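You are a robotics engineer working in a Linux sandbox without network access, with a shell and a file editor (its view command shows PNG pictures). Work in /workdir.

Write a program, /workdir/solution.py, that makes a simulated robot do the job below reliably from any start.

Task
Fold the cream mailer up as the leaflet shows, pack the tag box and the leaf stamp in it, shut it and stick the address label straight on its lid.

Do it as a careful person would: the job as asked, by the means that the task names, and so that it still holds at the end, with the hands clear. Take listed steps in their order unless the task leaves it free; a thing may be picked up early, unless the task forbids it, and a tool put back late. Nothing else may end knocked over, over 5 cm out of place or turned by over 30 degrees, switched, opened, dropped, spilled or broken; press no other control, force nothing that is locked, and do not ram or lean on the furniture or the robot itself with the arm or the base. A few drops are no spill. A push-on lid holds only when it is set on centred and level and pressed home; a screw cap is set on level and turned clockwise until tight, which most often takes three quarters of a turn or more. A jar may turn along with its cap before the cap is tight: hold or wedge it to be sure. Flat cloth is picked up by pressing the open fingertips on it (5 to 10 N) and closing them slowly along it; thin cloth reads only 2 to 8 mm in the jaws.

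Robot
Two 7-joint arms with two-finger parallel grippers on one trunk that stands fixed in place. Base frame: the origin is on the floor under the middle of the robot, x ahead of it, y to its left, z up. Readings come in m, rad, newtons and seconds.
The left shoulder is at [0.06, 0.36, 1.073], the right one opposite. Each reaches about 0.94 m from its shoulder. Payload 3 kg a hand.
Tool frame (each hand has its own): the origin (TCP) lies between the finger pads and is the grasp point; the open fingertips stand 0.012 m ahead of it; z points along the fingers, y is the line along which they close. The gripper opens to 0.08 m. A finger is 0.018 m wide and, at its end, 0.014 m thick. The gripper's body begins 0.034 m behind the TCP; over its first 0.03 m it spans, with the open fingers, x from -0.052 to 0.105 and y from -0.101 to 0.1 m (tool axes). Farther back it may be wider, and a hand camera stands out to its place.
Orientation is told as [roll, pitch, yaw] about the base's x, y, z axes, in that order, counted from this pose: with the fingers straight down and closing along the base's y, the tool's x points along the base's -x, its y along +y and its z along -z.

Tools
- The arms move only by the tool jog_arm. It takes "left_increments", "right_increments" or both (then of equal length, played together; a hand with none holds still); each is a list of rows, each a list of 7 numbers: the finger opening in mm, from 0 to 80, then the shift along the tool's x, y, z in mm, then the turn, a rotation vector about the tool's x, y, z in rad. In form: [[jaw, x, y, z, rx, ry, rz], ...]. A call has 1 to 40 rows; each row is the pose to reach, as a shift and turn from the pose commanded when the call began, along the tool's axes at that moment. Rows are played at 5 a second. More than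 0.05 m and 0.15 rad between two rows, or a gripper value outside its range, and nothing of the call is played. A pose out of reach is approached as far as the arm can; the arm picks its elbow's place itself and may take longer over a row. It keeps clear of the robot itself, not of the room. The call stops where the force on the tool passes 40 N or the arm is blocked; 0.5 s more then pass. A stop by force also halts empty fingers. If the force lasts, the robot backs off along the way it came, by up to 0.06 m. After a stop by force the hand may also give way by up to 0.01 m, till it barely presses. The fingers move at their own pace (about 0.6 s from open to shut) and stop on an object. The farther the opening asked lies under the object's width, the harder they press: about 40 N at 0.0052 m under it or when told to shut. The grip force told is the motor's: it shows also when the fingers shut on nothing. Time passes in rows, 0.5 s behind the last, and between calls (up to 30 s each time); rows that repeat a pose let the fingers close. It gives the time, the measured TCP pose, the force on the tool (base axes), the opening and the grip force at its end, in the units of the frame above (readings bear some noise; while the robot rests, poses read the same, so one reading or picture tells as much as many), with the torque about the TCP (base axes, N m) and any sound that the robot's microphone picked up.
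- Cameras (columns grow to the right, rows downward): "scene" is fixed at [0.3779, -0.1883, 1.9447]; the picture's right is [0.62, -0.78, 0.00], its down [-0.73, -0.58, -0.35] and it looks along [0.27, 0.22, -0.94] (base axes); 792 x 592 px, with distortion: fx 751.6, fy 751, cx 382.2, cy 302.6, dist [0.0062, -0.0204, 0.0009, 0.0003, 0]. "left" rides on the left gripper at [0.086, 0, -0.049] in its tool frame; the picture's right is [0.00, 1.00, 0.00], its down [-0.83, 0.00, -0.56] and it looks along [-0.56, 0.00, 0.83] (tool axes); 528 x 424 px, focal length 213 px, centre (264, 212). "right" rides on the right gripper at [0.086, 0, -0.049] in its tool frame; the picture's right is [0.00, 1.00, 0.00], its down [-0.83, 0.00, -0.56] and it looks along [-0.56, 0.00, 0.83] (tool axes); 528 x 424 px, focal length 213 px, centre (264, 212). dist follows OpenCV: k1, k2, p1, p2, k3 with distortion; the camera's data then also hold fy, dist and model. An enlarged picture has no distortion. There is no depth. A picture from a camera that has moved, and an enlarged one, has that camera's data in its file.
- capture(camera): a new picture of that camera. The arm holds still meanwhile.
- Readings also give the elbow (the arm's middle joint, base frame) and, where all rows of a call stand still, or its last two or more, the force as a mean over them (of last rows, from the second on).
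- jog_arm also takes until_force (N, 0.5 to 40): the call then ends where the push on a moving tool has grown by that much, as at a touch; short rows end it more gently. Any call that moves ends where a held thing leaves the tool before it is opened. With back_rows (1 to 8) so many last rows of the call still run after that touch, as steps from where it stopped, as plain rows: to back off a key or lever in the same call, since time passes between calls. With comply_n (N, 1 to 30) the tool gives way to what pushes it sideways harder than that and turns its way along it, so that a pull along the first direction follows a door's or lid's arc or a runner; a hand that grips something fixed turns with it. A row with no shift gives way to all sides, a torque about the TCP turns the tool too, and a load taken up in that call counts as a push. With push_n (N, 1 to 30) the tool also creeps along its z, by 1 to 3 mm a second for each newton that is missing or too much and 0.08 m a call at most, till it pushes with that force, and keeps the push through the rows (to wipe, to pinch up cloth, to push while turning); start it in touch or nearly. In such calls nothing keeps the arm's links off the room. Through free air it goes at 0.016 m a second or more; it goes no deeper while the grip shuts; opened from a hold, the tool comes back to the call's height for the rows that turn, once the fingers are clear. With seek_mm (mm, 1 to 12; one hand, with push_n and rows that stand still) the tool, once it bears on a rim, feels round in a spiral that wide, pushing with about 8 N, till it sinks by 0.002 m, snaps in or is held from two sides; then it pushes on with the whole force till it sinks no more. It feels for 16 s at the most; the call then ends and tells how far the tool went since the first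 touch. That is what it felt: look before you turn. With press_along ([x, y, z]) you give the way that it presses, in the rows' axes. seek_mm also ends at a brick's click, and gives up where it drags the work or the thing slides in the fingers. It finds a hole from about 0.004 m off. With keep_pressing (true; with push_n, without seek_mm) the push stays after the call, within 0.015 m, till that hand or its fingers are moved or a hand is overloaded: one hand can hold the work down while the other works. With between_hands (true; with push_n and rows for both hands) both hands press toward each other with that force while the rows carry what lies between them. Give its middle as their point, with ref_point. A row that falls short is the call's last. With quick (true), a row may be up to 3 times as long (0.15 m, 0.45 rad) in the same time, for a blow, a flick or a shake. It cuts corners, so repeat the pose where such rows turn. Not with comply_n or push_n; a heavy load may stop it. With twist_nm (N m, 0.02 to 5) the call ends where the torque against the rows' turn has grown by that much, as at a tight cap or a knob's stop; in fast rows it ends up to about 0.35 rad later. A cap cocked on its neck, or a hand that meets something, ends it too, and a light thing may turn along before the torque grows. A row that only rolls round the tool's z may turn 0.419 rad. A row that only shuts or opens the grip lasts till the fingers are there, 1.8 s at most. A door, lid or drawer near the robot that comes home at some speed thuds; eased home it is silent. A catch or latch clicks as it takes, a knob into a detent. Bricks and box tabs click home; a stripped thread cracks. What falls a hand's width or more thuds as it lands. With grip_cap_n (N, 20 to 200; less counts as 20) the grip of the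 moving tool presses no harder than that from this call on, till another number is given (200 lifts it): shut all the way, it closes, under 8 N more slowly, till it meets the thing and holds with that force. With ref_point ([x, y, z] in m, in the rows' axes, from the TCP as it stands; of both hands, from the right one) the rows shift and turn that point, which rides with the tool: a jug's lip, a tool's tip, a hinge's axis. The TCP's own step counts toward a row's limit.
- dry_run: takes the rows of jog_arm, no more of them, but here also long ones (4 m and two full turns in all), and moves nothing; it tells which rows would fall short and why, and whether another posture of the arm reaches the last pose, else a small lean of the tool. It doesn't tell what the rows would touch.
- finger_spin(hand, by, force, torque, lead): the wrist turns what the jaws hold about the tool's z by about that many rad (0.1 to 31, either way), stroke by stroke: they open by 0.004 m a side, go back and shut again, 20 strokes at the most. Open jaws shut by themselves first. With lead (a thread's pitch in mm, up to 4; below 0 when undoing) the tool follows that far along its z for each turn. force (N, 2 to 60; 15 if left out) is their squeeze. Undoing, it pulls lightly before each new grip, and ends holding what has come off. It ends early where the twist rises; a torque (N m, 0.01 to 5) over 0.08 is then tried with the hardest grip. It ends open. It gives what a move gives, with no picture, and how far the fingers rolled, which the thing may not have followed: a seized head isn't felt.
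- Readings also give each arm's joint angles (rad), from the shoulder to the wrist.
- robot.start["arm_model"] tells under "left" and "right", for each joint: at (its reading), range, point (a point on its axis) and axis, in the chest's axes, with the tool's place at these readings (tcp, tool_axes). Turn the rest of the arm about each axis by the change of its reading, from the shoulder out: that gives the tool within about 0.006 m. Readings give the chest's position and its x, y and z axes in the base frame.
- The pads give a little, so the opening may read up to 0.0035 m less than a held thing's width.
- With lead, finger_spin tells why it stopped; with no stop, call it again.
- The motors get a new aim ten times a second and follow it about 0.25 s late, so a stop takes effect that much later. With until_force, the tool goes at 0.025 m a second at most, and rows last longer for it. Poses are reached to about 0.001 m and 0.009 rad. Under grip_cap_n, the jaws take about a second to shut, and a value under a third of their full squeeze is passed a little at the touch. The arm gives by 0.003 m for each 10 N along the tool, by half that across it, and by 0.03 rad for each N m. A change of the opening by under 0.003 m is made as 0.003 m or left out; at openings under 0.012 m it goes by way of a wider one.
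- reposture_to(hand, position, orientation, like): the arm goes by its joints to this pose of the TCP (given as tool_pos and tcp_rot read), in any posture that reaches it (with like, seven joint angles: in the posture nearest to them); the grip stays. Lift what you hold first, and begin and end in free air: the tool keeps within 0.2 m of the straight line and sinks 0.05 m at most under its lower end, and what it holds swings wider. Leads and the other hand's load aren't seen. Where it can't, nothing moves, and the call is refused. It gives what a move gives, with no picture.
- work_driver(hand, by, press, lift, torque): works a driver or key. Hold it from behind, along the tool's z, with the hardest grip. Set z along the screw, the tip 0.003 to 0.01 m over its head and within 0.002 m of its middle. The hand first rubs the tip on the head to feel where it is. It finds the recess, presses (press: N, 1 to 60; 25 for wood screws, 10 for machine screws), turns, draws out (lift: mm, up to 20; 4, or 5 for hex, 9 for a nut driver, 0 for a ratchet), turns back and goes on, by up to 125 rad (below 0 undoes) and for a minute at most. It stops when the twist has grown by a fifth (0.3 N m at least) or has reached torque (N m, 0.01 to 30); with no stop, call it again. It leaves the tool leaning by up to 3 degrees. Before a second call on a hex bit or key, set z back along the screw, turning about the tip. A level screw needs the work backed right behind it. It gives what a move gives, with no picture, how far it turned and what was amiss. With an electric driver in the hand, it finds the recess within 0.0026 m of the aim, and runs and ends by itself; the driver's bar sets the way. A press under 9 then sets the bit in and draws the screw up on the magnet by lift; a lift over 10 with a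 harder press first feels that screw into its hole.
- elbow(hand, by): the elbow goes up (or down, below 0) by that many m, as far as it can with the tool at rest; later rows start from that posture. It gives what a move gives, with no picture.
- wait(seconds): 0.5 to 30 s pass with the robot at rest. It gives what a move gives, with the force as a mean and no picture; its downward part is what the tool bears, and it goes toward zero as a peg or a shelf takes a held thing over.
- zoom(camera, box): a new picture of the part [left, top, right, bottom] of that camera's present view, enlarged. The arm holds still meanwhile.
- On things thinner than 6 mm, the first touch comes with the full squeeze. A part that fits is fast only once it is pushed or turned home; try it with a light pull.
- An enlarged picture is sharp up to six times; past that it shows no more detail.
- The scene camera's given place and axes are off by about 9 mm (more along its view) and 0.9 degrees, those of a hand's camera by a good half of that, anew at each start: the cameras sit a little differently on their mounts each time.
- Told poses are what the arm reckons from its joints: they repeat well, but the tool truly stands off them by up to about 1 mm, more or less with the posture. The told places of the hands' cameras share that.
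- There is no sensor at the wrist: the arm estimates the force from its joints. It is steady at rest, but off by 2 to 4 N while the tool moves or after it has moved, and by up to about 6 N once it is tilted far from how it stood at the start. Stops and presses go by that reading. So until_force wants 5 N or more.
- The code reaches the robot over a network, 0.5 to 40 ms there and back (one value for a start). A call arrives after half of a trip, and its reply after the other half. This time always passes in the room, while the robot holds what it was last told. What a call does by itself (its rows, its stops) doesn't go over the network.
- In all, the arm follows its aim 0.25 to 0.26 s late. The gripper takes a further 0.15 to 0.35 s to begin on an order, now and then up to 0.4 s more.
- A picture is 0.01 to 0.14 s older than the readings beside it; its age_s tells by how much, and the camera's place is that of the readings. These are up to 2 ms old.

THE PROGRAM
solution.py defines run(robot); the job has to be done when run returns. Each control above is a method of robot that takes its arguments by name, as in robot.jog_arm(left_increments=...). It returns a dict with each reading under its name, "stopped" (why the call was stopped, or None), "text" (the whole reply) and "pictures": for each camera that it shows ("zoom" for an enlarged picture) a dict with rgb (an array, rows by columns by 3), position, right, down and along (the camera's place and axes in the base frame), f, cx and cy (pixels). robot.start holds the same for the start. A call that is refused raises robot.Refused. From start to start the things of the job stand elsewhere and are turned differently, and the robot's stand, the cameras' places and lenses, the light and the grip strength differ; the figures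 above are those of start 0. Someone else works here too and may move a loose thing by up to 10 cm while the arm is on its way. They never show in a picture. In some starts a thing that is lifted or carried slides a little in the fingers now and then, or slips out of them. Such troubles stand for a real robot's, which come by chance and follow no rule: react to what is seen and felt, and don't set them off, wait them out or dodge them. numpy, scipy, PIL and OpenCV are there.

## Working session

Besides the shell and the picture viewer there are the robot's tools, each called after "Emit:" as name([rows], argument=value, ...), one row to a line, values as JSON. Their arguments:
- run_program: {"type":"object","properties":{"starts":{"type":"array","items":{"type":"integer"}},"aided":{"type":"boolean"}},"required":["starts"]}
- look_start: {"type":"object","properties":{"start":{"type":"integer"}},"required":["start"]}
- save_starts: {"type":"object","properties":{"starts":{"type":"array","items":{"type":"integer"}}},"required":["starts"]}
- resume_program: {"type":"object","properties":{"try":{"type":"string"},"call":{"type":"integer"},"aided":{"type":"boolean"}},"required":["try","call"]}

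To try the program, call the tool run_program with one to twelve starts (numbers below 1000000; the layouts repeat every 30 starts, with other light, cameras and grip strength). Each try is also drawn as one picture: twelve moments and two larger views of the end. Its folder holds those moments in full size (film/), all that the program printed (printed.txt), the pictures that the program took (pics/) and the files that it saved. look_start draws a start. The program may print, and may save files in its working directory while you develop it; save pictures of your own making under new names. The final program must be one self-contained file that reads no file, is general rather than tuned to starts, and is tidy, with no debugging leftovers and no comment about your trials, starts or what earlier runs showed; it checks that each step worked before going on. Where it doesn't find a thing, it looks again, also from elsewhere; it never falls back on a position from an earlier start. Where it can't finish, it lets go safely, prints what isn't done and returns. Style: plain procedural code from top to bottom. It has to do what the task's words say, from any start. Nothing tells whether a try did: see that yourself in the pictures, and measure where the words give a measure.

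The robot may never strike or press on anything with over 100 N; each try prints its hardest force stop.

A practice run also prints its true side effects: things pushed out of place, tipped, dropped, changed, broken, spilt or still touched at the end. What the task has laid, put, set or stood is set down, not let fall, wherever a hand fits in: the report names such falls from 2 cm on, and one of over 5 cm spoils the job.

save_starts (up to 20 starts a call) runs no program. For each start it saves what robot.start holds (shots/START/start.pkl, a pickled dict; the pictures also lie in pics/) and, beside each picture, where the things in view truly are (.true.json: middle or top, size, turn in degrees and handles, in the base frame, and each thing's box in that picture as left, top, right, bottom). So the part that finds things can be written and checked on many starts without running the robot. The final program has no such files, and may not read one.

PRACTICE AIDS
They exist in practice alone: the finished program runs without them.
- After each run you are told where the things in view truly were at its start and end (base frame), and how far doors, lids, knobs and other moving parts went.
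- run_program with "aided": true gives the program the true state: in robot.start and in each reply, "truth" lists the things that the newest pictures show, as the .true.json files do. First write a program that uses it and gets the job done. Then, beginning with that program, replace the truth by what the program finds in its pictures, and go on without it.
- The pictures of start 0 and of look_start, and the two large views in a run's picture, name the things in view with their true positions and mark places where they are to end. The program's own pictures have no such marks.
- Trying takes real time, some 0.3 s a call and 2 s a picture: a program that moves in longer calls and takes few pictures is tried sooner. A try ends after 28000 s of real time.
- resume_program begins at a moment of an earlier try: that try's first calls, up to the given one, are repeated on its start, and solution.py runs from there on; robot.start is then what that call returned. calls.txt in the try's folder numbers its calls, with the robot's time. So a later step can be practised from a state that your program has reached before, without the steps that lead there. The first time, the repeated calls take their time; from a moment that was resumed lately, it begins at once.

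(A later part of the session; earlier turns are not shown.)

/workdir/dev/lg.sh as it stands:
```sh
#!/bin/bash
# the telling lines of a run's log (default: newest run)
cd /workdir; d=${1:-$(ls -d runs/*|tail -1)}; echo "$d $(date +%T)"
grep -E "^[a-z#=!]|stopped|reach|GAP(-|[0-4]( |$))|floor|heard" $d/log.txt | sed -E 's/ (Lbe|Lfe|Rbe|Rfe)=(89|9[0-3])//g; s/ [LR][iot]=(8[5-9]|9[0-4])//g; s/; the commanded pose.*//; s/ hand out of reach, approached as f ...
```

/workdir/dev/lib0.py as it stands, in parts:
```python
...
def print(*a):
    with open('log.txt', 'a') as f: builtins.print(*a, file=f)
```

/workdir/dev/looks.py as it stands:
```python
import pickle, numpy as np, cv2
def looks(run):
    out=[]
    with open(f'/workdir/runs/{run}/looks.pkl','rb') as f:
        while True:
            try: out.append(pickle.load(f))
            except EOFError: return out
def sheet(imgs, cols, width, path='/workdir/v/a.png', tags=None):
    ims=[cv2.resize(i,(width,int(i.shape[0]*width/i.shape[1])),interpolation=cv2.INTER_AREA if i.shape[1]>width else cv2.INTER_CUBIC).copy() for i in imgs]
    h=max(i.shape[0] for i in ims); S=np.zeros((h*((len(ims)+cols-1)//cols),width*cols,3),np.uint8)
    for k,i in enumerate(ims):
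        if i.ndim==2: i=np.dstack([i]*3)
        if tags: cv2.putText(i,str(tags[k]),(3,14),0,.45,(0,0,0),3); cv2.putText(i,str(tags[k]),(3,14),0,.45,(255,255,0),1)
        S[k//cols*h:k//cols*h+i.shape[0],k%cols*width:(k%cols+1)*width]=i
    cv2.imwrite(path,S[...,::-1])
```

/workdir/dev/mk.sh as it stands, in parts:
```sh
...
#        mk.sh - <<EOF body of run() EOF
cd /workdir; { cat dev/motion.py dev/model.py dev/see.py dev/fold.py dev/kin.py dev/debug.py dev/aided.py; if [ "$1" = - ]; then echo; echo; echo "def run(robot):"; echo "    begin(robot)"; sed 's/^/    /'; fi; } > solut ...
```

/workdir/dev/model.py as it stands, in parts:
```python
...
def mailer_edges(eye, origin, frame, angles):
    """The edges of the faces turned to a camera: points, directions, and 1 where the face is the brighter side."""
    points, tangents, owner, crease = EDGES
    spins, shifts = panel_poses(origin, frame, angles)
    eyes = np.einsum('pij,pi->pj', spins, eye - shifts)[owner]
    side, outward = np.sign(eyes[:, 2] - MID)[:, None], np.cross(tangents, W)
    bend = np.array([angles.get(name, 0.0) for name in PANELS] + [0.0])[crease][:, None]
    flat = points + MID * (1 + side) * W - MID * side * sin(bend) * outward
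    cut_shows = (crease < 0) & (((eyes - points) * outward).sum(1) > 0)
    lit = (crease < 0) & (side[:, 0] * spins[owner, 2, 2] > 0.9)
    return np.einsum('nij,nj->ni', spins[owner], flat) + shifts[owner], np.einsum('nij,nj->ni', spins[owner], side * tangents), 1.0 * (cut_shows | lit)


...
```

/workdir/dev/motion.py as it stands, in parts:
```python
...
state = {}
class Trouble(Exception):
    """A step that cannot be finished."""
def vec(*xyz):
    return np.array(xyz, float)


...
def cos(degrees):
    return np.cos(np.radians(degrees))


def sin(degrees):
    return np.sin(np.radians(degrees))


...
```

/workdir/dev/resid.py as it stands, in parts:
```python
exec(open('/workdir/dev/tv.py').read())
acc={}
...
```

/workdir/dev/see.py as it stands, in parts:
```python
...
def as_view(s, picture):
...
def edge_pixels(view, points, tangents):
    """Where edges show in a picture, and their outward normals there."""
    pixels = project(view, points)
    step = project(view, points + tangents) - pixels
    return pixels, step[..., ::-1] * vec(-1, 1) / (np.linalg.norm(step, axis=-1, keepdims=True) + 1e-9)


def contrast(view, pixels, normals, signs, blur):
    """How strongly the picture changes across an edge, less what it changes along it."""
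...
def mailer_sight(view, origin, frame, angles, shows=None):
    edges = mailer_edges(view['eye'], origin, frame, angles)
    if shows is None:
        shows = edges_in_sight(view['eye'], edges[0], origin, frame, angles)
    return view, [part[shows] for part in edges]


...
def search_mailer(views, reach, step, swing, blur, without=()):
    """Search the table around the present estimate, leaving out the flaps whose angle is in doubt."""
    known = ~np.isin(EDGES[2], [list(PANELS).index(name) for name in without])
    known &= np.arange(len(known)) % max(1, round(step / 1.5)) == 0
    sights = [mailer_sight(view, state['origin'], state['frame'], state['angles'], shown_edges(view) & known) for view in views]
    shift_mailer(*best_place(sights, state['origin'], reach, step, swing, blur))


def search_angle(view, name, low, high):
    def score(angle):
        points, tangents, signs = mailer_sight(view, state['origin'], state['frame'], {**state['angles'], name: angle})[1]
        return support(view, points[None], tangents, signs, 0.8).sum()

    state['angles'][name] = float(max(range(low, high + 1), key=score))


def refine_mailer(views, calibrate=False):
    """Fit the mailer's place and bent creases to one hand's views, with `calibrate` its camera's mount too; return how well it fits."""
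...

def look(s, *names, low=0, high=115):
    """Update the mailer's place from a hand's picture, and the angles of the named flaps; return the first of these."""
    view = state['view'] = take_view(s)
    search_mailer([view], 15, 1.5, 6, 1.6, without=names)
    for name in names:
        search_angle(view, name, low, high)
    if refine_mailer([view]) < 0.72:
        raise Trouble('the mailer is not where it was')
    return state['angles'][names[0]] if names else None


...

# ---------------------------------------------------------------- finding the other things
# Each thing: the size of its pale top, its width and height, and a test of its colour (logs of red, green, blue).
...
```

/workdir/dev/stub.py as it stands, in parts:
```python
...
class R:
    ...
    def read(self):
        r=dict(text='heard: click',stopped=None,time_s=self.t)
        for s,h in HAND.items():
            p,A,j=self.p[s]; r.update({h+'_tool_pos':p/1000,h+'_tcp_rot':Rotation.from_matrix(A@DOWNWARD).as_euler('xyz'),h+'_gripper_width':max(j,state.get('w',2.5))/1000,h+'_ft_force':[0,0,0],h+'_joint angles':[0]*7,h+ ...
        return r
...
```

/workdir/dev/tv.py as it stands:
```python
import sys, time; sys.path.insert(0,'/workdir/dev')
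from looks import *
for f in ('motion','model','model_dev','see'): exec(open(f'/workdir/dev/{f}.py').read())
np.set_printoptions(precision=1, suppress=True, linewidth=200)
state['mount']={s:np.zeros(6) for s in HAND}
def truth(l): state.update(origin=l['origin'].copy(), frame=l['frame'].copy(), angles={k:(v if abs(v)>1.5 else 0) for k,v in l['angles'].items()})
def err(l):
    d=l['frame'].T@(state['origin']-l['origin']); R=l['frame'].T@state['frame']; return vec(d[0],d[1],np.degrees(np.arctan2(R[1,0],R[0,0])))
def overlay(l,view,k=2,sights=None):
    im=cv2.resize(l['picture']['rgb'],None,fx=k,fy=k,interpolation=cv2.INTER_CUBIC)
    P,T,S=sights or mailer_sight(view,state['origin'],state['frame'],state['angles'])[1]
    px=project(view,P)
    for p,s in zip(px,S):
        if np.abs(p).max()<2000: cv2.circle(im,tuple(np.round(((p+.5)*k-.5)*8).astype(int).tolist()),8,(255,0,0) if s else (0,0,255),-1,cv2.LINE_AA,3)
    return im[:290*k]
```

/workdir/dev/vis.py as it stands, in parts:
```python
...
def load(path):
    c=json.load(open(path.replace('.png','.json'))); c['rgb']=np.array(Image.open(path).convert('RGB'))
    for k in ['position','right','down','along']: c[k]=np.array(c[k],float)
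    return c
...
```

```bash
cd /workdir; for s in 43 56 61; do echo "---- $s"; dev/lg.sh runs/056_start$s | awk '/pack the tag/{p=1} p' | cut -c1-150; done
```

```text
---- 43
== pack the tag box
thing#38 tag box [494.2 -30.1 766. ] -4.3 share 1.00 [-1.8 -0.1 9. ] -5.0
look#39 r share 0.74 err[ 0.1 -1. -0.3] 
look#40 r share 0.87 err[ 0.1 -0.7 -0.3] 
== pack the leaf stamp
thing#42 leaf stamp [ 486.2 -129.6 767. ] -0.2 share 1.00 [-1.8 0.4 9. ] -91.0
look#43 r share 0.86 err[ 0.1 -0.9 -0.1] 
look#44 r share 0.91 err[-0.1 -1. -0.1] 
== fold the tuck flap
look#45 l share 0.80 tuck=0 err[ 0.5 -0.7 -0.6] true -0
# hold d[-5.5 -4.3] dyaw 5.6 z3 tilt 2 B=89 Lt=79 Rwg=6 lid=4 tuck=121
look#46 l share 0.80 tuck=72 err[ 0.4 0.5 -0.1] true 72
== fold the left wing
look#47 l share 0.72 ('wing', 1)=0 err[ 0.9 -0.6 -0.2] true 0
# hold d[ 1.1 -1.4] dyaw -0.8 z2 tilt 1 F=90 Lt=79 Lwg=154 lid=-3 tuck=72
look#48 l share 0.56 ('wing', 1)=94 err[ 8.9 -4.1 6.8] true 92 VISION FAIL
== fold the right wing
look#49 r share 0.75 ('wing', -1)=0 err[-1.4 -0.3 0.2] true 1
# hold d[3.4 1.4] dyaw 0.8 z2 tilt 1 F=90 Li=101 Lt=79 Rwg=154 lid=-2 tuck=72
look#50 r share 0.75 ('wing', -1)=92 err[-1.1 -0.8 -0.5] true 91
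== shut the lid
look#51 l share 0.79 lid=0 err[-0.2 0.1 0.4] true -1
look#52 l share 0.79 tuck=69 err[-0.1 -0.1 0.3] true 72
# hold d[-6.9 0. ] dyaw -0.3 F=89 Li=101 Lt=78 Lwg=91 Rwg=91 lid=91 tuck=88
look#53 l share 0.91 lid=91 err[0.4 2.1 0.1] true 91
== stick the label on
thing#55 label [630.5 -82.7 824. ] -9.5 share 0.98 [-1.5 -0.7 0. ] -100.0
look#56 l share 0.92 err[0.6 1.2 0.4] 
look#58 l share 0.94 err[ 0.3 1.7 -0.2] 
---- 56
== pack the tag box
thing#43 tag box [514.4 -67.2 766. ] -0.2 share 1.00 [-0.6 -1.2 9. ] 0.0
look#44 r share 0.84 err[ 0. -1.3 -0.1] 
look#45 r share 0.90 err[-0.2 -0.9 -0.1] 
== pack the leaf stamp
thing#47 leaf stamp [ 513.3 -166.9 767. ] 3.7 share 1.00 [-0.7 -0.9 9. ] -86.0
look#48 r share 0.88 err[-0.5 -1.1 -0.2] 
look#49 r share 0.90 err[-0.7 -1.1 -0.1] 
== fold the tuck flap
look#50 l share 0.80 tuck=0 err[-0.9 1.2 -0.5] true -1
# hold d[-3.1 -4.2] dyaw 3.5 z3 tilt 2 B=89 Rwg=4 lid=4 tuck=118
look#51 l share 0.79 tuck=70 err[-0.2 0.4 -0.2] true 69
== fold the left wing
look#52 l share 0.74 ('wing', 1)=0 err[-0.2 0.5 -0.3] true 0
# hold d[ 2.2 -0.5] dyaw -0.7 z2 tilt 1 F=90 Lwg=156 lid=-3 tuck=69
look#53 l share 0.69 ('wing', 1)=95 err[-0.2 -0.2 0.4] true 92 VISION FAIL
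== fold the right wing
look#54 r share 0.75 ('wing', -1)=0 err[ 0.3 -1.8 0. ] true 0
# hold d[1.7 1.8] dyaw 1.0 z1 tilt 1 F=90 Rwg=156 lid=-3 tuck=69
look#55 r share 0.75 ('wing', -1)=92 err[-0.6 -1.1 0.1] true 92
== shut the lid
look#56 l share 0.79 lid=0 err[-0.7 1. 0. ] true -1
look#57 l share 0.80 tuck=69 err[-0.8 0.7 -0. ] true 69
# hold d[-9.2 -0.8] dyaw 0.0 B=91 F=89 Lwg=92 Rwg=92 lid=91 tuck=88
look#58 l share 0.89 lid=91 err[ 0.2 3.1 -0.3] true 91
== stick the label on
thing#60 label [ 647.8 -113.4 824. ] -2.5 share 0.97 [-0.2 -0.4 0. ] -93.0
look#61 l share 0.92 err[-0.2 2.5 0.2] 
look#63 l share 0.92 err[-0.1 2.4 0.2] 
---- 61
== pack the tag box
thing#45 tag box [ 618.3 -143.8 766. ] 1.7 share 1.00 [-0.7 -0.8 9. ] 2.0
look#46 r share 0.79 err[ 0.9 -1.1 0.3] 
look#47 r share 0.90 err[ 0.6 -1. 0.3] 
== pack the leaf stamp
thing#49 leaf stamp [ 621.2 -244. 767. ] 5.7 share 1.00 [-0.8 -1. 9. ] -84.0
 t913 R[ 58 -366 115] e[73.1 -0.3 0.1] ea3.9 j7.3 stopped in row 4 (right hand): the held thing left the tool
look#50 r share 0.86 err[ 0.8 -0.7 0.3] 
look#51 r share 0.87 err[ 0.4 -0.7 0.4] 
thing#53 leaf stamp [ 619.9 -241.9 767. ] 5.4 share 1.00 [-1.1 -0.9 9. ] -85.0
look#54 r share 0.85 err[ 0.5 -1. 0.5] 
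look#55 r share 0.87 err[ 0.7 -0.7 0.4] 
== fold the tuck flap
look#56 l share 0.85 tuck=1 err[1.4 0.3 0.4] true 0
# hold d[-7.4 -7.2] dyaw 6.6 z4 tilt 3 B=89 Lt=77 Rwg=6 lid=5 tuck=119
look#57 l share 0.84 tuck=71 err[ 0.7 -0.1 0.6] true 70
== fold the left wing
look#58 l share 0.76 ('wing', 1)=0 err[ 0.6 0. -0.4] true 0
# hold d[ 1.4 -0.1] dyaw -0.6 z2 tilt 1 F=90 Lt=77 Lwg=156 lid=-3 tuck=70
look#59 l share 0.74 ('wing', 1)=97 err[0.7 0.2 0.3] true 93
== fold the right wing
look#60 r share 0.75 ('wing', -1)=2 err[ 0.2 -1.3 0.5] true 1
# hold d[2.9 2.2] dyaw 1.5 z2 tilt 1 F=90 Li=103 Lt=77 Rwg=154 lid=-2 tuck=70
look#61 r share 0.74 ('wing', -1)=90 err[-0.7 -0.8 -0.2] true 91
== shut the lid
look#62 l share 0.84 lid=0 err[ 0.8 0.3 -0. ] true -1
look#63 l share 0.84 tuck=68 err[ 0.8 0.3 -0.1] true 70
# hold d[-7.8 -0.1] dyaw 0.1 B=91 F=89 Li=104 Lt=76 Lwg=93 Rwg=91 lid=91 tuck=88
look#64 l share 0.94 lid=92 err[ 0.4 -0.1 0.3] true 91
== stick the label on
 t1119 R[ 254 -322 255] e[-29.5 -0.7 0.3] j79.4 right SHORT: row 4 (row 4: the arm is stretched; short by 0.029 m and 0.0 rad)
 t1120 R[ 259 -322 231] e[-24.5 -1.4 82.1] j79.4 right SHORT: row 1 (row 1: the arm is stretched; short by 0.013 m and 0.0 rad)
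thing#66 label [ 750.4 -190.3 824. ] 1.8 share 0.97 [-0.6 -1.3 0. ] -88.0
look#67 l share 0.95 err[0.4 0.2 0.1] 
look#69 l share 0.95 err[1.1 0.9 0.2] 
```

```bash
cd /workdir; cat > /tmp/t2.py <<'E'
exec(open('dev/tv.py').read())
ims=[]
for run,k in (('056_start43',48),('056_start56',53),('056_start56',40),('056_start61',36)):
    l=looks(run)[k]; state['mount']=l['belief']['mount']; truth(l); v=as_view(l['s'],l['picture'])
    sh=refine_mailer([v]); print(sh,err(l))
    _,(P,T,S)=mailer_sight(v,state['origin'],state['frame'],state['angles'])
    px,n=edge_pixels(v,P,T); off=np.arange(-1.5,1.6,.25); st=contrast(v,px+off[:,None,None]*n,n,S,.8).max(0)
    im=cv2.resize(l['picture']['rgb'],None,fx=2,fy=2,interpolation=cv2.INTER_CUBIC)
    for p,s,sg in zip(px,st,S):
        if np.abs(p).max()<2000: cv2.circle(im,tuple(np.round(((p+.5)*2-.5)*8).astype(int).tolist()),10,(0,160,0) if s>.06 else (255,0,0) if not sg else (255,0,255),-1,cv2.LINE_AA,3)
    ims.append(im[:560,150:900])
sheet(ims,2,750)
E
python3 /tmp/t2.py
```

```text
0.6904761904761905 [ 0.4 -0.6  0.5]
0.6998011928429424 [-0.2 -0.4  0.4]
0.6996197718631179 [-0.5  1.1  0.1]
0.771117166212534 [ 1.5 -0.5  0.3]
```

View /workdir/v/a.png

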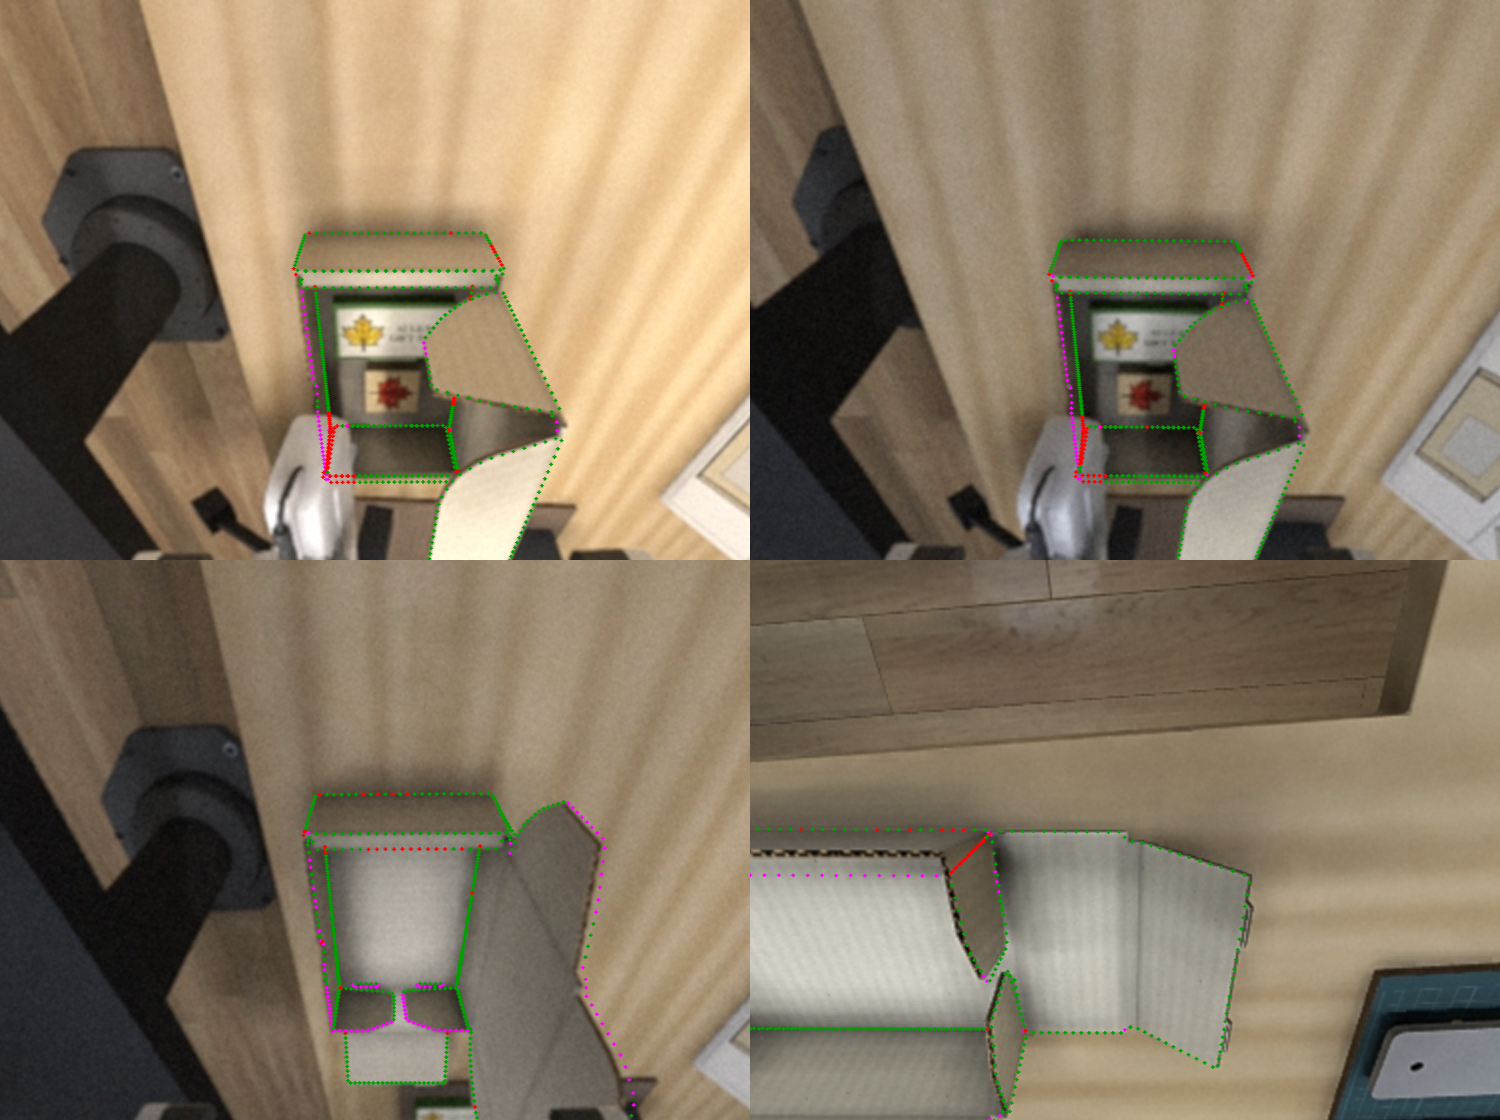

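```bash
cd /workdir; cp dev/see.py dev/see_056.py; cp dev/fold.py dev/fold_056.py; cp dev/model.py dev/model_056.py
python3 - <<'E'
import re
p='dev/model.py'; s=open(p).read()
s=s.replace("""    cut_shows = (crease < 0) & (((eyes - points) * outward).sum(1) > 0)
    lit = (crease < 0) & (side[:, 0] * spins[owner, 2, 2] > 0.9)
""","""    cut_shows, upward = ((eyes - points) * outward).sum(1) > 0, side[:, 0] * spins[owner, 2, 2]
    brighter = (crease < 0) & (upward > np.where(cut_shows, 0.4, 0.9))
""").replace("1.0 * (cut_shows | lit)","1.0 * brighter")
open(p,'w').write(s)
p='dev/see.py'; s=open(p).read()
a=s.index('def look(s'); b=s.index('# ---------------------------------------------------------------- finding the other things')
s=s[:a]+'''def estimate():
    return dict(origin=state['origin'], frame=state['frame'], angles=dict(state['angles']), mount=dict(state['mount']))


def fit_mailer(view, searches, names=(), low=0, high=115):
    """Fit the mailer and the named flaps after each of several searches, keep the best fit and return how good it is."""
    before, fits = estimate(), []
    for search in searches:
        state.update(before)
        state.update(estimate())
        search_mailer([view], *search, without=names)
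        for name in names:
            search_angle(view, name, low, high)
        search_mailer([view], 7.5, 1.5, 4, 1.6)
        share = max(refine_mailer([view], calibrate=not state['calibrated']) for _ in range(2))
        fits.append((share, estimate()))
        if share > 0.85:
            break
    share, best = max(fits, key=lambda fit: fit[0])
    state.update(best)
    return share


def look(s, *names, **limits):
    """Update the mailer's place from a hand's picture, and the angles of the named flaps; return the first of these."""
    state['view'], before = take_view(s), estimate()
    share = fit_mailer(state['view'], [(15, 1.5, 6, 1.6), (3, 1.5, 1, 1.6), (110, 6, 30, 3.0)], names, **limits)
    moved = np.linalg.norm(state['origin'] - before['origin'])
    if share < 0.62:
        state.update(before)
    if share < 0.62 or moved > 25:
        raise Trouble('the mailer is not where it was')
    return state['angles'][names[0]] if names else None


def find_mailer(view, reach=120, swing=45):
    """Search widely for the mailer in a picture from high up; while it lies flat, the camera's mount is fitted too."""
    before = estimate()
    if fit_mailer(view, [(reach, 6, swing, 3.0), (15, 1.5, 6, 1.6)]) > 0.7:
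        return True
    state.update(before)
    return False


'''+s[b:]
open(p,'w').write(s)
E
cat > dev/reg.py <<'E'
exec(open('dev/tv.py').read())
import sys, copy, glob
state['calibrated']=True
shift=float(sys.argv[1]); runs=sys.argv[2:]
_f=fit_mailer
def fit_mailer(*a,**k):
    state['share']=_f(*a,**k); return state['share']
rng=np.random.default_rng(0); rows=[]
for run in runs:
    L=looks(run)
    for k,l in enumerate(L):
        if l['kind']!='look' or (shift and k%3): continue
        state.update(copy.deepcopy(l['belief'])); 
        if shift:
            a=rng.uniform(0,6.3); state['origin']=state['origin']+rng.uniform(18,shift)*vec(np.cos(a),np.sin(a),0)
        take_view=lambda s: as_view(s,l['picture'])
        t0=time.time()
        try: look(l['s'],*l['names'],**{n:l[n] for n in ('low','high') if l.get(n) is not None},**(l.get('limits') or {})); bad=''
        except Trouble: bad='TROUBLE'
        e=err(l); da=[round(state['angles'][n]-l['angles'].get(n,np.nan),1) for n in l['names']]
        rows.append((state['share'],np.abs(e).max(),time.time()-t0))
        if shift and np.abs(e).max()>3.5 or not shift and (bad or state['share']<.76 or np.abs(e).max()>3.2 or any(abs(x)>4.5 for x in da)): print(run,k,l['s'],l['names'],f"{state['share']:.2f}",e,da,bad,flush=True)
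r=np.array(rows); print(len(r),'share pct',np.percentile(r[:,0],[0,5,25,50]).round(2).tolist(),'err',np.percentile(r[:,1],[50,90,100]),'time',r[:,2].mean().round(2),r[:,2].max().round(2))
E
(python3 dev/reg.py 0 056_start43 056_start56 056_start0 > /tmp/r1.txt &  python3 dev/reg.py 0 056_start61 056_start46 056_start47 056_start33 > /tmp/r2.txt; wait); cat /tmp/r1.txt /tmp/r2.txt
```

```text
056_start43 28 1 ('front',) 0.87 [ 0.3 -0.5 -0.1] [np.float64(-10.8)] 
056_start43 39 -1 () 0.74 [-1.7 -0.5  0. ] [] 
056_start43 47 1 (('wing', 1),) 0.75 [ 1.   0.1 -0.4] [0.0] 
056_start43 48 1 (('wing', 1),) 0.75 [ 0.4 -0.2  0.5] [np.float64(1.8)] 
056_start43 50 -1 (('wing', -1),) 0.75 [-1.1 -0.8 -0.5] [np.float64(0.1)] 
056_start56 30 1 ('front',) 0.87 [-0.1  0.1 -0.2] [np.float64(-8.5)] 
056_start56 32 -1 (('front ear', -1),) 0.80 [-0.1 -0.9 -0.3] [np.float64(-47.1)] 
056_start56 53 1 (('wing', 1),) 0.75 [-0.2 -0.3  0.4] [np.float64(2.5)] 
97 share pct [0.74, 0.76, 0.88, 0.92] err [1.  2.2 2.8] time 1.12 2.83
056_start46 24 1 ('front',) 0.85 [2.2 0.7 0.2] [np.float64(-10.3)] 
106 share pct [0.76, 0.79, 0.9, 0.94] err [0.9 1.8 2.4] time 1.0 2.63
```

```bash
cd /workdir; awk '/fold the right front/{p=1} /lock the right/{p=0} p' runs/056_start56/log.txt | sed -E 's/ (Lbe|Rbe)=(89|9[0-3])//g; s/ tilt 0//; s/  +/ /g; s/\[ /[/g; s/; the commanded.*//; s/ hand out of reach, approached as far as the arm can/ SHORT/' | grep -vE "^ t[0-9]+ [LR]\[[-0-9 ]*\]( j[0-9.]+)?$" | head -60 | cut -c1-230; grep -E "find#|mounts" runs/056_start56/log.txt | tail -4
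```

```text
== fold the right front ear in
look#31 r share 0.89 ('front ear', -1)=-12 err[-0.9 -0.7 0.3] true -12
 t375 R[-76 -148 129] e[22. -18.8 19.5] ea7.4 sw-50/1.7,1.1,-2.6 sw12/-0.4,0.6,-0.4 arms173(1.7,2.9) right SHORT: row 2 (row 2: the arm would meet the other arm; short by 0.029 m and 0.122 rad)
 t380 R[-23 -69 45] e[3.9 -2.6 0.6] sw-50/1.7,1.1,-2.6 sw19/-0.5,0.5,-0.4 arms164(1.9,2.9) right SHORT: row 19 (row 19: the arm would meet the other arm; short by 0.005 m and 0.0 rad)
# hold d[-0.1 0.7] dyaw -0.0 z1 F=90 Lfe=-12 Li=42 Rfe=144 Ri=41
 t391 R[-23 -70 45] e[15.2 44.7 -65.3] sw-50/1.7,1.1,-2.6 sw19/-0.5,0.5,-0.4 arms165(1.9,2.9) right SHORT: row 1 (row 1: the arm would meet the other arm; short by 0.004 m and 0.0 rad)
 t392 R[-23 -70 45] e[52.5 80.4 -85.3] ea8.2 sw-50/1.7,1.1,-2.6 sw19/-0.5,0.5,-0.4 arms165(1.9,2.9) right SHORT: row 1 (row 1: the arm would meet the other arm; short by 0.028 m and 0.0 rad)
look#32 r share 0.80 ('front ear', -1)=97 err[-0.1 -0.9 -0.3] true 144 VISION FAIL
== fold the left front ear in
 t400 R[-57 -57 57] e[1.7 1.5 7.5] F[-3 -6 18] j33.6
!! TROUBLE the front wall is not in the fingers
find#33 True share 0.73 [433.6 278.7] -13.2 [-1.3 -0.6 0.1] [452.8 240. 740. ]
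look#34 l share 0.79 err[-1.1 0. -0.2] 
look#35 l share 0.79 err[-1.6 0.2 0. ] 
look#36 l share 0.86 ('front ear', 1)=-12 err[-0.6 0.6 -0.3] true -12
# hold d[0.6 0.4] dyaw 0.6 z1 F=90 Lfe=153 Li=42 Rfe=86 Ri=41
look#37 l share 0.90 ('front ear', 1)=92 err[-0.8 0.1 -0.5] true 91
== raise the back wall and lock the left side
look#38 l share 0.86 back=0 err[-1.4 0.4 -0.4] true -0
 t484 L[46 90 53] e[4.7 0.1 1.8] ea5.7 j2.5 sw-3/0.4,0.1,-0.2 sw18/-0.5,0.3,-0.3 arms177(1.9,3.4) stopped in row 13 (left hand): the arm was blocked (arm near the other arm)
# hold d[1.4 -0.4] dyaw 0.7 z1 B=51 F=90 Lfe=91 Li=42 Rfe=85
 t497 L[18 90 36] F[-1 -2 3] j2.5 GAP10
# hold d[1.4 -0.4] dyaw 0.4 z1 B=86 F=90 Lfe=91 Li=42 Rfe=85
 t502 R[-58 -59 49] j27.7 GAP10
 t504 R[-58 -73 109] e[-88. 132.6 -86.5] ea33.0 j27.7 sw-20/2.1,0.2,-1.6 sw48/-1.2,0.7,0.1 arms105(1.9,3.9) right SHORT: row 1 (row 1: the arm would meet the other arm; short by 0.029 m and 0.0 rad)
 t510 R[62 -86 157] e[1.1 -0.1 9.7] F[1 -2 20] j2.8
 t511 L[19 90 35] j33.6 (rF[3 -1 19])
 t512 L[-1 89 98] j33.6 (rF[2 -1 19])
 t515 L[-30 150 159] j69.7 (rF[1 -2 21])
 t517 R[64 -86 156] e[2.6 0. 8.6] F[3 -3 21] j2.8
look#39 l share 0.75 err[-1.9 0.8 -0.2] 
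 t520 L[-5 179 45] j69.7 (rF[3 -1 20])
 t522 L[-5 178 46] j2.5 (rF[3 -2 20])
 t525 L[-6 74 110] e[-0.1 0.8 -1.3] F[1 6 -1] j2.5 (rF[3 -4 19])
# hold d[-0.1 -0.9] dyaw 1.2 z1 F=87 Lfe=91 Li=23 Lo=90 lid=12
 t532 L[-6 74 111] j59.9 (rF[3 -2 19])
 t533 L[-5 123 146] j69.7 (rF[3 0 18])
 t534 L[-5 214 100] j69.7 (rF[2 -2 19])
 t538 L[-5 87 75] j69.7 (rF[2 0 18])
 t540 L[-6 79 47] j35.0 (rF[2 -1 18])
 t542 L[-5 87 35] e[1.3 -3.6 4.2] F[2 -11 13] j16.8 (rF[1 0 17])
 t544 L[-5 90 32] F[2 -2 5] j10.9 (rF[0 -1 19])
 t546 L[-5 90 31] e[1.1 -0.4 9.6] F[-2 -3 33] j9.8 (rF[0 0 19])
# hold d[0.8 1.2] dyaw 0.2 z0 B=82 F=87 Lfe=90 Li=119 Lo=90 Lt=60 lid=8
 t550 L[-5 90 31] e[0.7 -0.5 10.1] j12.3 (rF[-1 -1 19])
 t551 L[-5 90 31] e[0.9 -0.6 10.3] j12.3 (rF[-1 -1 19])
 t552 L[-5 90 30] e[1.3 -0.3 12.2] F[1 0 5] j12.3 (rF[-2 -4 6]) stopped in row 3 (left hand): force 44 N
 t553 R[68 -85 156] e[0.5 1.2 8.7] F[0 -1 19] j2.5 (lF[0 0 7])
# hold d[0.8 1.2] dyaw 0.2 z0 B=82 F=87 Lfe=90 Li=114 Lo=90 Lt=63 lid=8
 t557 L[-5 91 31] F[0 2 6] j9.0 (rF[0 -2 20])
 t559 L[-5 91 30] e[1.4 0.5 9.3] F[0 4 33] j9.0 (rF[0 -1 19])
# hold d[0.8 1.2] dyaw 0.2 z0 B=82 F=87 Lfe=90 Li=116 Lo=90 Lt=64 lid=8
 t563 L[-5 91 31] e[0.9 0.1 9.6] j12.0 (rF[0 -1 19])
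 t564 L[-5 91 31] e[1. 0.2 9.5] j12.0 (rF[0 -1 20])
 t565 L[-4 91 30] e[1.8 0.3 12.2] F[-3 0 9] j12.0 stopped in row 3 (left hand): force 43 N
 t566 R[67 -84 156] e[0.1 1.8 8.9] F[0 2 19] j2.5 (lF[0 0 6])
# hold d[1.8 2.2] dyaw 0.2 z0 B=82 F=87 Lfe=90 Li=113 Lo=90 Lt=64 lid=8
 t570 L[-4 91 30] F[0 0 4] j9.2 (rF[0 2 19])
 t572 L[-4 91 29] e[1.9 1. 8.2] F[0 2 32] j9.5 (rF[-1 4 19])
 heard: click, click
find#13 True share 0.94 [446.5 237.6] 2.9 [ 1.4 -0.4 -0.1] [452.8 240.  740. ]
find#17 True share 1.00 [443.2 230.6] 2.8 [-2.2 -7.3 -0.2] [452.8 240.  740. ]
mounts {1: array([-0.4,  4. , -6.3, -0.1, -0.2, -0.2]), -1: array([ 6. ,  0.8,  3. , -0.2,  0. , -0.6])} share 0.99 [-0.5 -1.4  0.3]
find#33 True share 0.73 [433.6 278.7] -13.2 [-1.3 -0.6  0.1] [452.8 240.  740. ]
```

```bash
cd /workdir; python3 - <<'E'
import json,numpy as np
t=json.load(open('shots/26/pics/000_scene.true.json')); t=t if isinstance(t,list) else t.get('things',t)
for x in t:
    if 'mailer ' not in x['name']: print({k:v for k,v in x.items() if k!='box'})
for s in range(30):
    t=json.load(open(f'shots/{s}/pics/000_scene.true.json')); t=t if isinstance(t,list) else t.get('things',t); d={x['name']:x for x in t}
    m=d['cream mailer']; L=[x for n,x in d.items() if 'leaflet' in n][0]; c=np.array(L['centre'][:2])*1000; a=np.radians(L['yaw']); R=np.array([[np.cos(a),-np.sin(a)],[np.sin(a),np.cos(a)]])
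    C=c+(np.array([(-1,-1),(1,-1),(1,1),(-1,1)])*np.array(L['size'][:2])*500)@R.T
    B=[x for n,x in d.items() if 'board' in n or 'mat' in n][0]
    print(s,np.round(np.array(m['centre'][:2])*1000),round(m['yaw']+90),'leaflet',c.round(),L['yaw'],'minx',C[:,0].min().round(),'-> max base x',(C[:,0].min()-286).round(),'y',C[:,1].min().round(),C[:,1].max().round(),'board',np.round(np.array(B['centre'][:2])*1000))
E
```

```text
{'name': 'cream mailer', 'centre': [0.454, 0.276, 0.741], 'size': [0.186, 0.118, 0.003], 'yaw': -77.0, 'tilt': 0, 'foot_top_z': [0.74, 0.743]}
{'name': 'tag box', 'centre': [0.515, -0.066, 0.757], 'size': [0.09, 0.048, 0.017], 'yaw': 0.0, 'tilt': 0, 'foot_top_z': [0.749, 0.766]}
{'name': 'leaf stamp', 'centre': [0.514, -0.166, 0.758], 'size': [0.045, 0.045, 0.018], 'yaw': -86.0, 'tilt': 0, 'foot_top_z': [0.749, 0.767]}
{'name': 'address label', 'centre': [0.645, -0.117, 0.824], 'size': [0.084, 0.066, 0.0], 'yaw': -90.0, 'tilt': 0, 'foot_top_z': [0.824, 0.825]}
{'name': 'label feeder', 'centre': [0.695, -0.118, 0.786], 'size': [0.12, 0.118, 0.075], 'yaw': -90.0, 'tilt': 0, 'foot_top_z': [0.749, 0.824]}
{'name': 'brown project board', 'centre': [0.609, -0.117, 0.744], 'size': [0.2, 0.32, 0.009], 'yaw': -90.0, 'tilt': 0, 'foot_top_z': [0.74, 0.749]}
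  File "<stdin>", line 7, in <module>
IndexError: list index out of range
```

```bash
cd /workdir; python3 - <<'E'
import sys; sys.path.insert(0,'dev')
from looks import *
ims=[cv2.imread(f'shots/{s}/pics/000_scene.png')[...,::-1] for s in (26,3,27,12)]
sheet(ims,2,700)
E
```

```text
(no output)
```

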